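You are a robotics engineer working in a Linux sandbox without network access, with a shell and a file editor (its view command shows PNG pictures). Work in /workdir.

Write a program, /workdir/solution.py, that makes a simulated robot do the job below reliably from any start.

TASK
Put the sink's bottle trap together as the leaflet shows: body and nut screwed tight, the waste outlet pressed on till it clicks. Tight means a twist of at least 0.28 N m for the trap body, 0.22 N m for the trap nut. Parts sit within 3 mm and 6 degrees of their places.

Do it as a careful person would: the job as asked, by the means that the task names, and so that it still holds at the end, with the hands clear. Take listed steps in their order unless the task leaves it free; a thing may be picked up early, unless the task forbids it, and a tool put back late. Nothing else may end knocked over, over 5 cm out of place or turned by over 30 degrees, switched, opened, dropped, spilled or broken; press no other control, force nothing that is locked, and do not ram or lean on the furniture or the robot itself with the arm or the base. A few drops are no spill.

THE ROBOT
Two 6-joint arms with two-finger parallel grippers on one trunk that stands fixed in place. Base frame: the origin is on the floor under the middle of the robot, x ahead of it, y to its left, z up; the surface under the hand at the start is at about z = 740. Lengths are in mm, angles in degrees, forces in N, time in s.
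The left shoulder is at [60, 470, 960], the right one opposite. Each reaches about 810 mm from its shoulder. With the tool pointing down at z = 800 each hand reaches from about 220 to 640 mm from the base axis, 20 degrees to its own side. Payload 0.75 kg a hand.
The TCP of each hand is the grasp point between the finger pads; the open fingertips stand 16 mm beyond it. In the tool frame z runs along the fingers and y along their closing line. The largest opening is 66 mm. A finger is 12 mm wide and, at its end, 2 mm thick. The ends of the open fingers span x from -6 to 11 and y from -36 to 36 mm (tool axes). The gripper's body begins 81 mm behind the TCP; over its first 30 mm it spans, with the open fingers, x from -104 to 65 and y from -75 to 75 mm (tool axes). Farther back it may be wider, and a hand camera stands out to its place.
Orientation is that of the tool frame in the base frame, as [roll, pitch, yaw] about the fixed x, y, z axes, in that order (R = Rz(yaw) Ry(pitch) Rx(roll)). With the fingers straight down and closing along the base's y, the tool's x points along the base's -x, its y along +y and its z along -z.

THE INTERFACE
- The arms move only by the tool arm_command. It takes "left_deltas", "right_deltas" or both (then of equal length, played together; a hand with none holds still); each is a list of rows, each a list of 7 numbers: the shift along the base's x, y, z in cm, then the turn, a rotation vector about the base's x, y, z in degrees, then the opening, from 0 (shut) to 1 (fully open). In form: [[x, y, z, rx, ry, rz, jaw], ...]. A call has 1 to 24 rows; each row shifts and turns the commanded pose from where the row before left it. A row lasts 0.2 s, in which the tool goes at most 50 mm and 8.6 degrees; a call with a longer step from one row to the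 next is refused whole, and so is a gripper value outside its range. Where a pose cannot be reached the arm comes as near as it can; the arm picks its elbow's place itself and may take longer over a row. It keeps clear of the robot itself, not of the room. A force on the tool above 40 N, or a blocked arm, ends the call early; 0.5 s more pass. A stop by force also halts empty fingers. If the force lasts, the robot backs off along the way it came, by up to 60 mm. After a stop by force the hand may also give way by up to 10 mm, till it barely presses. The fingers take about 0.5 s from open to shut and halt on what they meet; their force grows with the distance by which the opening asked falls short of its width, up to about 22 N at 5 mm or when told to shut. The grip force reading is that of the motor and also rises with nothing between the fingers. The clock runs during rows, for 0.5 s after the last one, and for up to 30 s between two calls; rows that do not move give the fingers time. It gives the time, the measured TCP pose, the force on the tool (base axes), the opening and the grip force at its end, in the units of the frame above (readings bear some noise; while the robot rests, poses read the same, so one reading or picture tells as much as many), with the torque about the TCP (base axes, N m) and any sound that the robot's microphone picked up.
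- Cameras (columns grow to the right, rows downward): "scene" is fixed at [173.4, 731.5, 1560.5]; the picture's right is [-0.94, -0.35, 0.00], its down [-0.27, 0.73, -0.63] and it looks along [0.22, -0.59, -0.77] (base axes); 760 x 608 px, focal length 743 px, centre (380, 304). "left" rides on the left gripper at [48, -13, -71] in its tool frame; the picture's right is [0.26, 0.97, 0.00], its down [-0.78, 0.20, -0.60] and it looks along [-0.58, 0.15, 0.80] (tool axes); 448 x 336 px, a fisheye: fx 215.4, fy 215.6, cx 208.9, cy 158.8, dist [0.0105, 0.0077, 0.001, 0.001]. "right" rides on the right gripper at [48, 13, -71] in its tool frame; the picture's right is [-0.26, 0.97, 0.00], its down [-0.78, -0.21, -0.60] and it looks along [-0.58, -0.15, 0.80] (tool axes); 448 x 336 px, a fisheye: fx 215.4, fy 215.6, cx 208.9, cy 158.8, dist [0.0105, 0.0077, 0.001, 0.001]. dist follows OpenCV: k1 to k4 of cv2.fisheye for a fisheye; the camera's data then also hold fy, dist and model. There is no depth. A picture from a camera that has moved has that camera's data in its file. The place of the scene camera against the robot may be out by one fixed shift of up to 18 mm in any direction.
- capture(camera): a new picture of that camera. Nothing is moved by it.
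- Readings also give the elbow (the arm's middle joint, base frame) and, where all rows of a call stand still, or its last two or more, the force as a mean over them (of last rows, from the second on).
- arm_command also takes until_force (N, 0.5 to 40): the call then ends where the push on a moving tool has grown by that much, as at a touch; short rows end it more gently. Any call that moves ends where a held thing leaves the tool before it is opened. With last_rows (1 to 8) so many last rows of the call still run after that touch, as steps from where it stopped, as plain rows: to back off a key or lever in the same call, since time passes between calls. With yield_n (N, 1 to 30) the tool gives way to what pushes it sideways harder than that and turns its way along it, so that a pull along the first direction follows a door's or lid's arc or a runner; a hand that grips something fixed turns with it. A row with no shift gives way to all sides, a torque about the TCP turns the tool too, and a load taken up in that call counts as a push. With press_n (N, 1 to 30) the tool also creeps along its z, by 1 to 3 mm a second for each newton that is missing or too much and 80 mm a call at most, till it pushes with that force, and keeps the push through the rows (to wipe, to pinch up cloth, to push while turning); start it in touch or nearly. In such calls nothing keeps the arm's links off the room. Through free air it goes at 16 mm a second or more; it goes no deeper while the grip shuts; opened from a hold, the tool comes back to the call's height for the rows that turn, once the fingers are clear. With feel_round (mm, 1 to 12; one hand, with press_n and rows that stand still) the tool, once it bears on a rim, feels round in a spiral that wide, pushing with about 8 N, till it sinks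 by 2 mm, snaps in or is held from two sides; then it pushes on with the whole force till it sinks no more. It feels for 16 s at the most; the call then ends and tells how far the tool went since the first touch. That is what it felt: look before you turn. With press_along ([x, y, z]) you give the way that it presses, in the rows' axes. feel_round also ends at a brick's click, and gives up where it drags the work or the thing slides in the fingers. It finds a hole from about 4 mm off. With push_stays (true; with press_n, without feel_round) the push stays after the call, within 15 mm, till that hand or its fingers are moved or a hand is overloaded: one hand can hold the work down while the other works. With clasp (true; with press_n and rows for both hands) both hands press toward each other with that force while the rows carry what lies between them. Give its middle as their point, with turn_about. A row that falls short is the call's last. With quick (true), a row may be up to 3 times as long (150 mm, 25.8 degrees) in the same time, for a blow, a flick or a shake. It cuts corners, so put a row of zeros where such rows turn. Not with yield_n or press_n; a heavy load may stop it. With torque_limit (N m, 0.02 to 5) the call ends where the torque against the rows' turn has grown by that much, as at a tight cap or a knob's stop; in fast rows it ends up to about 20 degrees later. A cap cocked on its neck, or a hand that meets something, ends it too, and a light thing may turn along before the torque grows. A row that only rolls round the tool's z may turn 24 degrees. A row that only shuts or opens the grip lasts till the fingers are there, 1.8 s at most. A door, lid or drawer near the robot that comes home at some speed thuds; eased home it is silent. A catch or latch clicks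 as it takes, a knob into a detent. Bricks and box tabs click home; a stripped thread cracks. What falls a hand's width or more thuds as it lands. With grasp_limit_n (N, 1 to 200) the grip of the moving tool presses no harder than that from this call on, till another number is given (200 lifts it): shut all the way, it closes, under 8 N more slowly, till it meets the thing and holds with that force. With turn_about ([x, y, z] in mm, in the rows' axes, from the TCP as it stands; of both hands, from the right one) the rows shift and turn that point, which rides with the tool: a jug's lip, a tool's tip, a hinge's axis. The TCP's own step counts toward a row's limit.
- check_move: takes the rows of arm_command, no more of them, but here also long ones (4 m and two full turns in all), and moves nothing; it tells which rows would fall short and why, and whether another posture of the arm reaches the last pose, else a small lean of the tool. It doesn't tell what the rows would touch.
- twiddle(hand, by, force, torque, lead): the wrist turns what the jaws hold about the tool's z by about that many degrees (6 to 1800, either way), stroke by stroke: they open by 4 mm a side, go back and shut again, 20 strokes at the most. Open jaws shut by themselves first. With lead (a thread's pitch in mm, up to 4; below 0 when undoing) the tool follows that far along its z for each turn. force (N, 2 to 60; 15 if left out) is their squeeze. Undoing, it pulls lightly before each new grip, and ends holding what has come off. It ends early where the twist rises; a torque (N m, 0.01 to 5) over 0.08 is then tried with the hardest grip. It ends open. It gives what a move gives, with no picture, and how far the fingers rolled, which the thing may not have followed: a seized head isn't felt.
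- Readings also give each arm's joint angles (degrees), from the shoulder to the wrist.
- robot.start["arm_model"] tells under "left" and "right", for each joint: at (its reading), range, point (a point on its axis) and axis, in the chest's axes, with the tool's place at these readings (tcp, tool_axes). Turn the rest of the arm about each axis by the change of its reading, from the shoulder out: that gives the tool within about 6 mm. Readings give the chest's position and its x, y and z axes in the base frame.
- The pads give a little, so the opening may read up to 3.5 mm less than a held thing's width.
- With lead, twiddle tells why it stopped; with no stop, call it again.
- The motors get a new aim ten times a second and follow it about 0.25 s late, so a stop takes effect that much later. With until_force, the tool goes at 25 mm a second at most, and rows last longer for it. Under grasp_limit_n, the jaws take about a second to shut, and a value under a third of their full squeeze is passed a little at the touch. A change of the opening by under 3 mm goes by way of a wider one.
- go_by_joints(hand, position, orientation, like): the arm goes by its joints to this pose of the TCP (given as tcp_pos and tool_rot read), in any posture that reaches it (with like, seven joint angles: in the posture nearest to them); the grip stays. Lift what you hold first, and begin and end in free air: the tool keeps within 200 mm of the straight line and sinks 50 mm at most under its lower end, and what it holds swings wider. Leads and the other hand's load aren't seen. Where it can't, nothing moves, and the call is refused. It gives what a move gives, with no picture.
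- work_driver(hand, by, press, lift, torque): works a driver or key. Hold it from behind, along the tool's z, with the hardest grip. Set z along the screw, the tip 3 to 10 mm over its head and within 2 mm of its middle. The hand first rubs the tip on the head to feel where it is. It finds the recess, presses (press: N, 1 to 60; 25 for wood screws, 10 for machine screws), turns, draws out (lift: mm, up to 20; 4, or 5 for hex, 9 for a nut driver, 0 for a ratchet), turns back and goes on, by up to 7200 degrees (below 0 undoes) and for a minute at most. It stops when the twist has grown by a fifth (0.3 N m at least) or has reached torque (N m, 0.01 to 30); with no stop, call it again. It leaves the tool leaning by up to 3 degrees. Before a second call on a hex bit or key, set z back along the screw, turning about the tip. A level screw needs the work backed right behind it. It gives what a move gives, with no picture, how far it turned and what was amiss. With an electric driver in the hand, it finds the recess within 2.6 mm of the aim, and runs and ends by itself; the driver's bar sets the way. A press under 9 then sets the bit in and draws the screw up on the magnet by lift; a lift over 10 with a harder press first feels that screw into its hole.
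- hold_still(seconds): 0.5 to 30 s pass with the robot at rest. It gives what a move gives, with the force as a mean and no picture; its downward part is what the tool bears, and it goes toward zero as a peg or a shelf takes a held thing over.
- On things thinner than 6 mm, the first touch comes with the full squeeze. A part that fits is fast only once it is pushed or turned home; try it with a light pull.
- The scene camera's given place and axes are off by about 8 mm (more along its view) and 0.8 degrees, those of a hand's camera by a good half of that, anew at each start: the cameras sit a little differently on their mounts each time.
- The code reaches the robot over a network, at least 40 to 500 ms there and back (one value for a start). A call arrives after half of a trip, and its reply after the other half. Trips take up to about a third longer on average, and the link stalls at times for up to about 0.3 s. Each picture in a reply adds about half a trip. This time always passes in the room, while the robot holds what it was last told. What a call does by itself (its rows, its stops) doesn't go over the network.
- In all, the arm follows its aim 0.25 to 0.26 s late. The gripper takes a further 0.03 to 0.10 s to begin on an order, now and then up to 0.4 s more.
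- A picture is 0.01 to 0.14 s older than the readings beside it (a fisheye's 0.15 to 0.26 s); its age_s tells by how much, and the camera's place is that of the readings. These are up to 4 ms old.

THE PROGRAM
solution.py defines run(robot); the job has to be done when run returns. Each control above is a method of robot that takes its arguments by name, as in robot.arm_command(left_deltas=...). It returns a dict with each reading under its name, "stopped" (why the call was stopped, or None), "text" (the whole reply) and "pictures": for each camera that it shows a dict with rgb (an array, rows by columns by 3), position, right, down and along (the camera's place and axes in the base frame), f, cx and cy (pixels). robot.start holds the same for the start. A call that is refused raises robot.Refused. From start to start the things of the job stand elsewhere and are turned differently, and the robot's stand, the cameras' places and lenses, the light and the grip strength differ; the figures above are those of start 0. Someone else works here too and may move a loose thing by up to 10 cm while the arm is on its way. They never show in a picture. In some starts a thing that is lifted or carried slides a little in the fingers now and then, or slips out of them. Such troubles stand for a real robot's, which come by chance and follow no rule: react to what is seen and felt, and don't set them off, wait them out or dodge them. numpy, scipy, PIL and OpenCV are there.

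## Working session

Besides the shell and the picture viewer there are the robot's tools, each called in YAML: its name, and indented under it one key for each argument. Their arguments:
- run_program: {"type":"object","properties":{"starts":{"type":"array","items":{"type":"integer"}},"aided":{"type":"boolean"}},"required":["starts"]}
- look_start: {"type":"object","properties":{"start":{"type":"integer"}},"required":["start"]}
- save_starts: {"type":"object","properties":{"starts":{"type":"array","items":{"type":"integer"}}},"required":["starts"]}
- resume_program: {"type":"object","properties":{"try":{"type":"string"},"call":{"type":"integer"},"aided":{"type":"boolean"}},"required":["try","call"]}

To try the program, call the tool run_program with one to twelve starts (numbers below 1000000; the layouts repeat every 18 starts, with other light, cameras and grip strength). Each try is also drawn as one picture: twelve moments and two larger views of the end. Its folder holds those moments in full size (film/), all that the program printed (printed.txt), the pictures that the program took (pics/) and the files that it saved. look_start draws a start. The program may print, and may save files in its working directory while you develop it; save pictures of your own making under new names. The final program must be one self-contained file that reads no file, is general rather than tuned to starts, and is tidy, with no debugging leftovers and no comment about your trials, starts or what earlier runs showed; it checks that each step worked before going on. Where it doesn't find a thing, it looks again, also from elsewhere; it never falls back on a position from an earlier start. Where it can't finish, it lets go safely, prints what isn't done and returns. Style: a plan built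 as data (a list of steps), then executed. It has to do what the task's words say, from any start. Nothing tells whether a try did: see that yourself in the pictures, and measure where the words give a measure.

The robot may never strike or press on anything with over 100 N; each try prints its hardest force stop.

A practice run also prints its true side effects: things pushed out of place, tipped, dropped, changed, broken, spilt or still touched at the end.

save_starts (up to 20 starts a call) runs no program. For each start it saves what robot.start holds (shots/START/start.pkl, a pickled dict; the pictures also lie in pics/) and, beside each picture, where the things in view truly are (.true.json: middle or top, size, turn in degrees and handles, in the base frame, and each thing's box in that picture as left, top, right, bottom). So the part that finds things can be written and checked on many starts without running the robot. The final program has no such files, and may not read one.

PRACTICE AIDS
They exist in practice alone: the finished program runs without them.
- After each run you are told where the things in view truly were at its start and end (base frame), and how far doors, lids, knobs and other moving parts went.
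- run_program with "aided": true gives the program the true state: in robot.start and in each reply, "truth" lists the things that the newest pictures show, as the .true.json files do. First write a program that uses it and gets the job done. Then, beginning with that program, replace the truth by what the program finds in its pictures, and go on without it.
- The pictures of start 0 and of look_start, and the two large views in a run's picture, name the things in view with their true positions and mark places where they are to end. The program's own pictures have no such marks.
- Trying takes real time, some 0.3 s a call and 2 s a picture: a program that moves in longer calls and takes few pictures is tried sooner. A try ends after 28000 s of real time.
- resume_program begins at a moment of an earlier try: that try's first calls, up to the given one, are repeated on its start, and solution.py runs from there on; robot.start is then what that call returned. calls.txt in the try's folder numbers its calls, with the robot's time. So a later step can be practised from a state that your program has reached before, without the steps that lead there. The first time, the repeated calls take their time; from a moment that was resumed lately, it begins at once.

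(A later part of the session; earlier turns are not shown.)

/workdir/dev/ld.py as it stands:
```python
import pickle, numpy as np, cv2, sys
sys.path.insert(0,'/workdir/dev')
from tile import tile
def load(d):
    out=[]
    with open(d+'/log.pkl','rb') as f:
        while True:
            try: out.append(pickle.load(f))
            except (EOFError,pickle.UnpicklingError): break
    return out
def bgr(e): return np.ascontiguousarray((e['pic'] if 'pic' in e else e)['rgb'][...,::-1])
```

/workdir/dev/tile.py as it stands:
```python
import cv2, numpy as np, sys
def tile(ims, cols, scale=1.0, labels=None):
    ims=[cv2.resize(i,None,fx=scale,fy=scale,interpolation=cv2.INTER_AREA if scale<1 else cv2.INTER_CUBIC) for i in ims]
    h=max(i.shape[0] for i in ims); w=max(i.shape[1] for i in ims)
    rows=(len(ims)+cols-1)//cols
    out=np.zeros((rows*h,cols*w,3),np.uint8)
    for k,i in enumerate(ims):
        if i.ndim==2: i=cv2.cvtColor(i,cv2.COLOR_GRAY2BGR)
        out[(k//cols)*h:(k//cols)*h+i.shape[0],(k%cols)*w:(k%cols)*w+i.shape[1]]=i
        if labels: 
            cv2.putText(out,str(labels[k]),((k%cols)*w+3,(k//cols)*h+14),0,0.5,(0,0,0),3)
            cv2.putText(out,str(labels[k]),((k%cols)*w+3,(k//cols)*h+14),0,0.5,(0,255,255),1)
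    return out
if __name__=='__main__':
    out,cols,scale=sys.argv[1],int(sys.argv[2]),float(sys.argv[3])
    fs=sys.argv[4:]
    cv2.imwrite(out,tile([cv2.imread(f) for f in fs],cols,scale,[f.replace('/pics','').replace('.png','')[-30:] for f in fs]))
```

View /workdir/view/a.png

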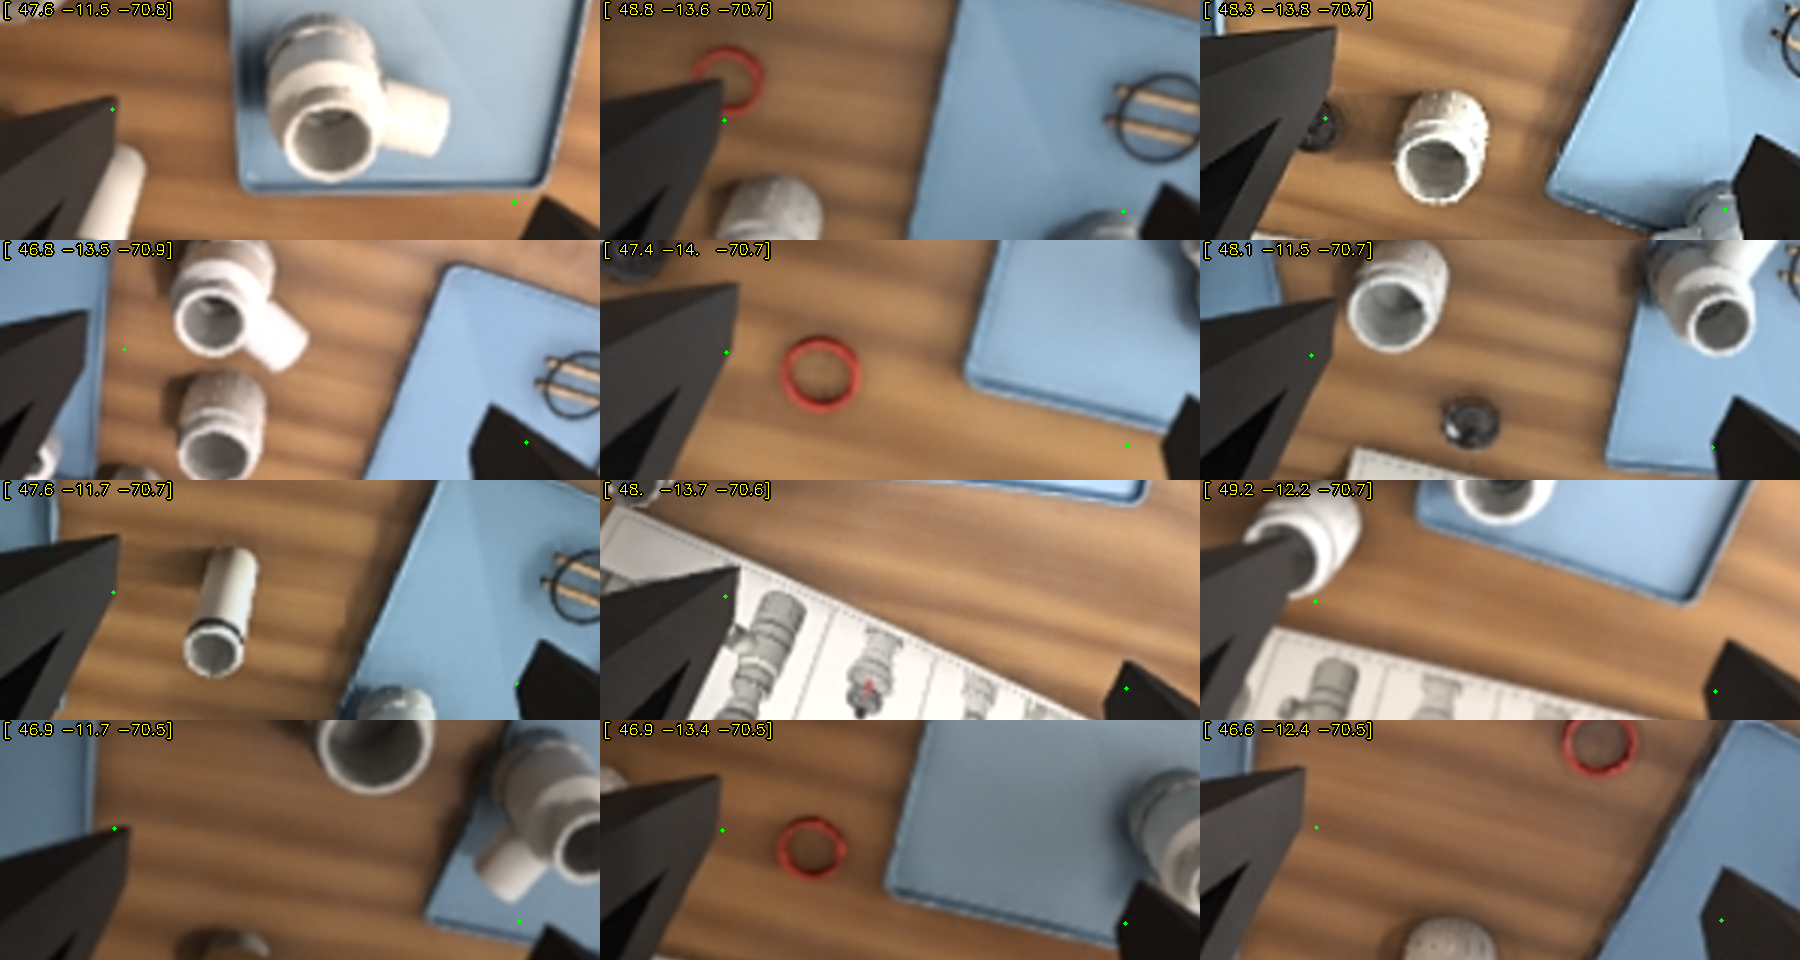

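View /workdir/view/b.png

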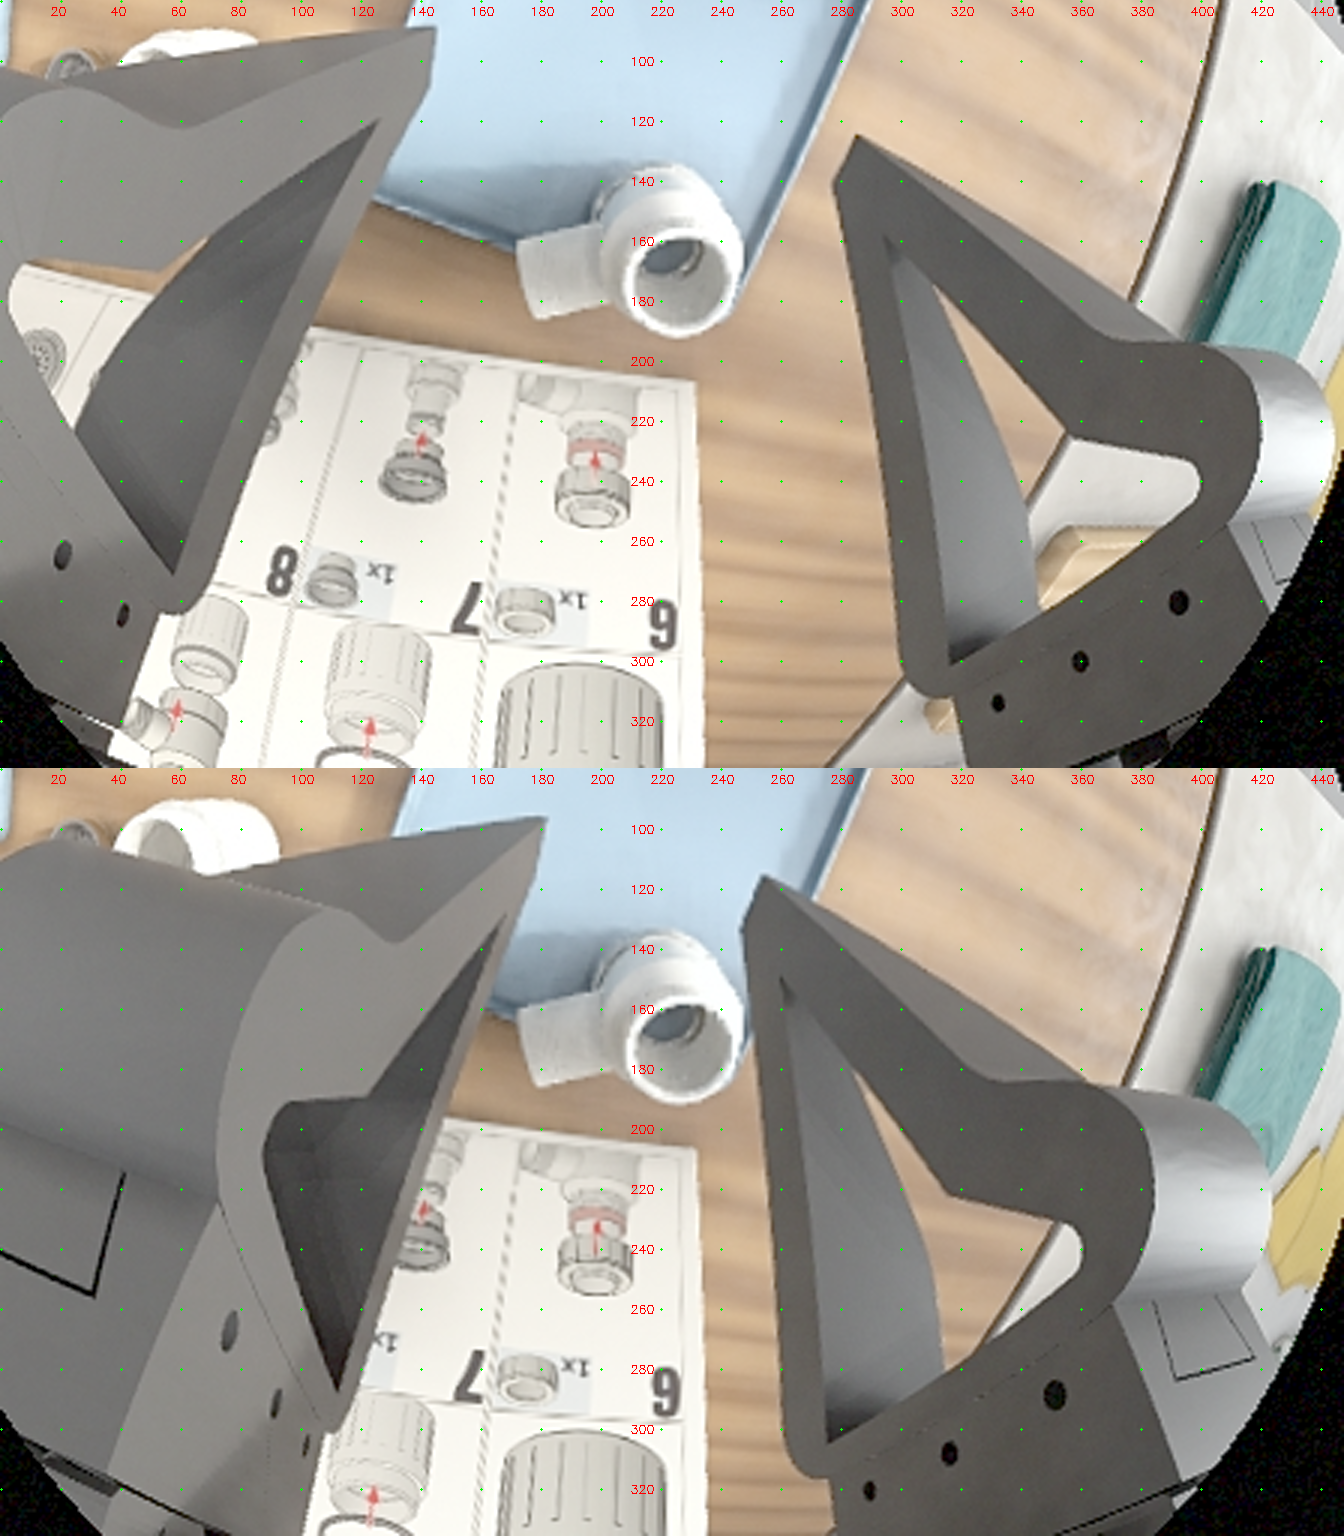

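```bash
cd /workdir
cat > dev/core.py <<'E'
import numpy as np, cv2
from scipy.spatial.transform import Rotation as Rot
cv2.setNumThreads(1)
def unit(v): return v/np.maximum(np.linalg.norm(v,axis=-1,keepdims=True),1e-9)
def rv(w): return cv2.Rodrigues(np.radians(np.asarray(w,float)))[0]
def vr(R): return Rot.from_matrix(R).as_rotvec(degrees=True)
class View:
    def __init__(s,pic):
        s.rgb=pic['rgb']; s.f=np.array([pic['f'],pic.get('fy',pic['f'])]); s.c=np.array([pic['cx'],pic['cy']]); s.k=pic.get('dist')
        U,_,V=np.linalg.svd(np.array([pic['right'],pic['down'],pic['along']]).T); s.R=U@V; s.t=np.array(pic['position'],float)
        im=cv2.GaussianBlur(s.rgb.astype(np.float32),(0,0),0.6)
        s.im=im; s.gx=cv2.Scharr(im,-1,1,0)/32; s.gy=cv2.Scharr(im,-1,0,1)/32
        h,w=im.shape[:2]; v,u=np.mgrid[:h,:w]
        s.ok=((np.hypot(u-s.c[0],v-s.c[1])<242)|(s.k is None))&(u>1)&(v>1)&(u<w-2)&(v<h-2)
    def px(s,C):
        if s.k is None: return s.c+s.f*C[...,:2]/C[...,2:]
        r=np.maximum(np.hypot(C[...,0],C[...,1]),1e-9); a=np.arctan2(r,C[...,2]); b=a*a; k=s.k
        return s.c+s.f*C[...,:2]*(a*(1+b*(k[0]+b*(k[1]+b*(k[2]+b*k[3]))))/r)[...,None]
    def ray(s,uv):
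        m=(np.asarray(uv,float)-s.c)/s.f; d=np.maximum(np.linalg.norm(m,axis=-1),1e-9); a=d; k=s.k
        for _ in range(6): b=a*a; a=d/(1+b*(k[0]+b*(k[1]+b*(k[2]+b*k[3]))))
        return np.concatenate([m*(np.sin(a)/d)[...,None],np.cos(a)[...,None]],-1)
def sample(im,uv,mode=cv2.INTER_LINEAR):
    uv=uv.astype(np.float32)
    return cv2.remap(im,uv[...,0],uv[...,1],mode,borderMode=cv2.BORDER_CONSTANT)
def match(view,uv,n,sigma,col,ok=None):
    """col: (N,3) expected colour step along n, zeros if unknown. returns offset, strength"""
    reach=2.2*sigma+0.8; s=np.arange(-reach,reach+.01,0.4)
    at=uv[:,None]+n[:,None]*s[:,None]
    g=sample(view.gx,at,cv2.INTER_CUBIC)*n[:,None,:1]+sample(view.gy,at,cv2.INTER_CUBIC)*n[:,None,1:]
    known=np.abs(col).sum(1)>0
    e=np.where(known[:,None],np.maximum((g*col[:,None]).sum(2),0),np.sqrt((g*g).mean(2)))
    good=sample((view.ok if ok is None else ok).astype(np.uint8),at,cv2.INTER_NEAREST)>0
    m=e[:,1:-1]; peak=(m>=e[:,:-2])&(m>e[:,2:])&good[:,1:-1]
    sc=peak*m/(m+8)*np.exp(-0.5*(s[1:-1]/sigma)**2)
    j=sc.argmax(1)+1; i=np.arange(len(j)); a,b,c=e[i,j-1],e[i,j],e[i,j+1]
    off=s[j]+0.4*np.clip(0.5*(a-c)/np.minimum(a-2*b+c,-1e-6),-.5,.5)
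    return off,b*(sc.max(1)>0)
def show(view,pts,scale=3,box=None,gamma=1):
    im=cv2.resize(np.ascontiguousarray((255*(view.rgb[...,::-1]/255.)**gamma).astype(np.uint8)),None,fx=scale,fy=scale,interpolation=cv2.INTER_CUBIC)
    for uv,c in pts:
        for u in np.round((np.reshape(uv,(-1,2))+.5)*scale-.5).astype(int):
            if 0<=u[0]<im.shape[1]-1 and 0<=u[1]<im.shape[0]-1: im[u[1]:u[1]+2,u[0]:u[0]+2]=c
    if box is not None:
        x0,y0,x1,y1=[int(b*scale) for b in box]; im=cv2.copyMakeBorder(im,900,900,900,900,cv2.BORDER_CONSTANT)[y0+900:y1+900,x0+900:x1+900]
    return im
def tool_of(read,h): return Rot.from_euler('xyz',read[h+'_tool_rot'],degrees=True).as_matrix(),np.array(read[h+'_tcp_pos'],float)
E
cat > dev/fing0.py <<'E'
import sys; sys.path.insert(0,'/workdir/dev')
from ld import *; from core import *
from scipy.optimize import least_squares
L=load('runs/005_start2'); S=[e for e in L if e['tag']=='jaw' and e['cam']=='left']
v=View(S[0]['pic']); R,t=tool_of(S[0]['read'],'left'); Rm=R.T@v.R; tm=R.T@(v.t-t)
def A(x,y): return np.array([(x-1)/3,(y+240-1)/3])
def B(x,y): return A(x,y-768)
obs={'tipA':[(33,1,A(833,183)),(33,-1,A(431,86)),(16.55,1,B(741,928)),(16.55,-1,B(540,874))],
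'tipB':[(33,1,A(856,135)),(33,-1,A(435,28)),(16.55,1,B(762,875)),(16.55,-1,B(547,817))],
'apex':[(33,1,A(884,232)),(33,-1,A(380,119)),(16.55,1,B(780,972)),(16.55,-1,B(505,912))],
'wbase':[(33,1,A(950,666)),(33,-1,A(174,576)),(16.55,1,B(827,1444)),(16.55,-1,B(338,1392))],
'knee':[(33,1,A(1068,433)),(33,-1,A(160,268)),(16.55,1,B(948,1194)),(16.55,-1,B(368,1096))],
'h1':[(33,1,A(998,703)),(33,-1,A(123,615)),(16.55,1,B(870,1491)),(16.55,-1,B(306,1443))],
'h2':[(33,1,A(1080,661)),(33,-1,A(63,556)),(16.55,1,B(949,1453)),(16.55,-1,B(276,1404))],
'h3':[(33,1,A(1179,602)),(16.55,1,B(1055,1395)),(16.55,-1,B(230,1332))]}
N=list(obs)
def res(x):
    o=[x[:3]/0.5*.3,x[3:6]/4*.1]
    for i,n in enumerate(N):
        p=x[6+3*i:9+3*i]
        for w,sg,uv in obs[n]: o.append(v.px((np.array([p[0],sg*(w+p[1]),p[2]])-tm-x[3:6])@(rv(x[:3])@Rm))-uv)
    return np.concatenate(o)
r=least_squares(res,np.r_[np.zeros(6),np.tile([0,0,-20.],len(N))]); print(r.x[:6].round(2),np.abs(r.fun).max())
for i,n in enumerate(N): print(n,r.x[6+3*i:9+3*i].round(1))
Rm=rv(r.x[:3])@Rm; tm=tm+r.x[3:6]
for q in [(900,670),(915,692),(955,698),(968,766),(1090,333),(1115,342),(1190,345),(1240,372),(1262,430),(1250,490),(1226,525),(1290,630),(1190,458),(1198,490),(1185,510),(1038,610)]:
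    d=Rm@v.ray(A(*q)); print(q,(tm+d*(33.5-tm[1])/d[1]).round(1))
E
python3 dev/fing0.py
```

```text
[0.29 0.   0.01 0.   0.65 0.  ] 1.1120839484166822
tipA [ 5.6 -0.7 15.7]
tipB [14.   0.1 17.8]
apex [7.7 2.  0.2]
wbase [-11.6   7.1 -53.9]
knee [ 15.8   6.1 -41.4]
h1 [ -6.2   7.6 -60.3]
h2 [  5.7   7.7 -60.4]
h3 [ 17.6   7.8 -60.5]
(900, 670) [-12.3  33.5 -53.7]
(915, 692) [-10.5  33.5 -56.9]
(955, 698) [ -4.5  33.5 -59.4]
(968, 766) [ -4.8  33.5 -66.5]
(1090, 333) [ 26.   33.5 -38.7]
(1115, 342) [ 27.5  33.5 -41.3]
(1190, 345) [ 32.7  33.5 -46.9]
(1240, 372) [ 34.6  33.5 -51.5]
(1262, 430) [ 33.5  33.5 -55.8]
(1250, 490) [ 30.5  33.5 -58.4]
(1226, 525) [ 27.7  33.5 -59.3]
(1290, 630) [ 28.5  33.5 -67.8]
(1190, 458) [ 27.8  33.5 -53.5]
(1198, 490) [ 27.1  33.5 -55.8]
(1185, 510) [ 25.4  33.5 -56.4]
(1038, 610) [  8.8  33.5 -55.8]
```

```bash
cd /workdir && cat >> dev/fing0.py <<'E'
print('---')
def bp(q,y):
    d=Rm@v.ray(A(*q)); p=tm+d*(33+y-tm[1])/d[1]; p[1]=y; return p
# segments: a,b, outward dir
segs=[(bp((834,192),-0.3),bp((899,665),6.8),(-1,0,0)),
(bp((836,177),-0.6),bp((853,141),0),(0,-1,0.3)),
(bp((868,141),2.5),bp((1150,325),17),(1,0,0)),
(bp((945,300),3.8),bp((1060,425),6),(-1,0,0)),
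(bp((1085,438),6.2),bp((1180,456),7),(0,0,-1)),
(bp((1055,600),7.3),bp((1175,518),7.4),(0,0,1)),
(bp((959,710),7.7),bp((966,755),7.9),(-1,0,0))]
P0=np.array([[a,b] for a,b,o in segs]); O=np.array([o for a,b,o in segs],float); NS=[30,8,30,12,8,8,4]
data=[]
for d in ('005_start2','005_start7'):
    L=load('runs/'+d)
    for h in('left','right'):
        S=[e for e in L if e['tag']=='jaw' and e['cam']==h][:3]
        data.append([(View(e['pic']),e['read'],h) for e in S])
for s in range(18):
    if s in (2,7): continue
    st=pickle.load(open(f'shots/{s}/start.pkl','rb'))
    for h in('left','right'): data.append([(View(st['pictures'][h]),st,h)])
def pts(P,w,h):
    X=[];T=[];Q=[]
    for sg in(1,-1):
        near=(sg==-1)==(h=='left')
        for i,(a,b) in enumerate(P):
            if near and i in(3,4,5) and w<60: continue
            u=np.linspace(0,.6 if (near and i==2) else 1,NS[i])[:,None]; M=np.array([1,sg,1])
            X.append((a+u*(b-a)+[0,w/2,0])*M); T.append(np.tile(unit(b-a)*M,(NS[i],1))); Q.append(np.tile(O[i]*M,(NS[i],1)))
    return np.vstack(X),np.vstack(T),np.vstack(Q)
mounts=[]
for g in data:
    v,rd,h=g[0]; R,t=tool_of(rd,h); mounts.append((R.T@v.R,R.T@(v.t-t)))
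def pj(v,m,x,X): return v.px((X-m[1]-x[3:])@(rv(x[:3])@m[0]))
def geo(v,m,x,X,T,Q):
    uv=pj(v,m,x,X); t=unit(pj(v,m,x,X+.1*T)-uv); n=np.c_[-t[:,1],t[:,0]]; n*=np.sign((n*(pj(v,m,x,X+.1*Q)-uv)).sum(1))[:,None]; return uv,n
P=P0.copy(); P[:,:,0]-=8; P[:,:,2]-=1
xs=np.zeros((len(data),6))
for k,g in enumerate(data):
    v,rd,h=g[0]; X,T,Q=pts(P,rd[h+'_gripper_width'],h); uv,n=geo(v,mounts[k],xs[k],X,T,Q)
    lum=np.log(cv2.GaussianBlur(v.im.mean(2),(0,0),1.5)+20)
    G=np.stack(np.meshgrid(np.arange(-14,14.1,1),np.arange(-14,14.1,1),np.arange(-12,12.1,2)),-1).reshape(-1,3)
    U=v.px((X[None]-mounts[k][1]-G[:,None])@mounts[k][0])
    sc=np.clip(sample(lum,U+3*n)-sample(lum,U-3*n),-.3,.7).sum(1); xs[k,3:]=G[sc.argmax()]
for sig in (3,3,2,2,1.5,1,1):
    M=[]
    for k,g in enumerate(data):
        for v,rd,h in g:
            w=rd[h+'_gripper_width']; X,T,Q=pts(P,w,h); uv,n=geo(v,mounts[k],xs[k],X,T,Q)
            off,st=match(v,uv,n,sig,np.full((len(X),3),1/3)); M.append((k,v,w,h,uv+n*off[:,None],n,st/(st+8)))
    def rs(k,x,P): return np.concatenate([((pj(v,mounts[k],x,pts(P,w,h)[0])-q)*n).sum(1)*wt for kk,v,w,h,q,n,wt in M if kk==k])
    nP=P.size; H=np.zeros((nP+6*len(data),)*2); b=np.zeros(len(H)); allr=[]
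    for k in range(len(data)):
        r=rs(k,xs[k],P); J=np.stack([(rs(k,xs[k],P+e.reshape(P.shape)*.01)-r)/.01 for e in np.eye(nP)]+[(rs(k,xs[k]+e*.01,P)-r)/.01 for e in np.eye(6)],1)
        W=1/(1+(r/(.3*sig))**2)/0.5**2; idx=np.r_[:nP,nP+6*k:nP+6*k+6]; H[np.ix_(idx,idx)]+=J.T@(J*W[:,None]); b[idx]-=J.T@(r*W); allr.append(r)
        pr=1/np.array([.4]*3+[4]*3)**2; H[idx[nP:],idx[nP:]]+=pr; b[idx[nP:]]-=pr*xs[k]
    for i in range(len(P)):
        t=unit(P[i,1]-P[i,0])
        for j in(0,1): o=6*i+3*j; H[o:o+3,o:o+3]+=np.eye(3)*.01
    d=np.linalg.solve(H,b); P=P+d[:nP].reshape(P.shape); xs+=d[nP:].reshape(-1,6)
    print(sig,np.median(np.abs(np.concatenate(allr))))
np.set_printoptions(suppress=True,linewidth=150)
print(P.reshape(-1,6).round(2)); print(xs.mean(0).round(2),xs.std(0).round(2)); print(xs[:12].round(2))
tt=np.array([(m[1]+x[3:])*[1,1 if g[0][2]=='right' else -1,1] for m,x,g in zip(mounts,xs,data)]); print(tt.mean(0),tt.std(0))
ims=[]
for k,j in((0,0),(1,2),(4,0),(7,0)):
    v,rd,h=data[k][j]; ims.append(show(v,[(pj(v,mounts[k],xs[k],pts(P,rd[h+'_gripper_width'],h)[0]),(0,255,0))],2,(0,70,448,336),.6))
cv2.imwrite('view/a.png',tile(ims,2))
E
python3 dev/fing0.py | sed -n '/---/,$p'
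```

```text
---
3 0.6744256199089933
3 0.11101586443638398
2 0.08470547807646583
2 0.08344039342441978
1.5 0.08051585336606754
1 0.07684904636069964
1 0.07474073104629667
[[ -1.24   0.03  15.19 -23.43   6.12 -46.85]
 [ -1.1   -0.03  15.5    5.73   0.04  15.89]
 [  8.5    1.95  16.38  18.18  22.18 -31.3 ]
 [  5.87   2.79 -16.94   9.98   6.45 -42.21]
 [ 10.42   6.47 -43.59  19.18   7.41 -52.94]
 [ -0.92   7.21 -56.17  15.72   7.78 -56.  ]
 [-18.25   7.62 -59.65 -18.25   7.62 -65.49]]
[-0.11 -0.   -0.01 -0.01  0.24 -0.  ] [0.25 0.32 0.24 4.24 2.84 4.34]
[[ 0.25 -0.19 -0.06 -5.08  0.55 -1.94]
 [-0.12 -0.03 -0.1  -1.05 -4.59  5.29]
 [-0.16  0.17 -0.18  6.19 -0.86 -6.29]
 [ 0.11  0.02 -0.21  0.42 -4.47  1.81]
 [-0.45  0.64  0.18  3.35 -2.52  3.37]
 [-0.12  0.21  0.13 -4.23  2.98 -0.16]
 [-0.54  0.25  0.05 -1.38 -1.69  5.68]
 [-0.34 -0.56  0.23  3.86 -0.32 -5.83]
 [ 0.25 -0.12  0.1   5.97  7.74 -4.25]
 [ 0.15 -0.18 -0.01 -0.35 -0.43 -2.86]
 [-0.17 -0.13  0.32 -5.   -2.15  5.7 ]
 [ 0.18  0.06 -0.17 -3.17 -0.71 -3.05]]
[ 47.87612961  12.9976546  -70.98769279] [4.03340085 2.75435373 4.34204466]
```

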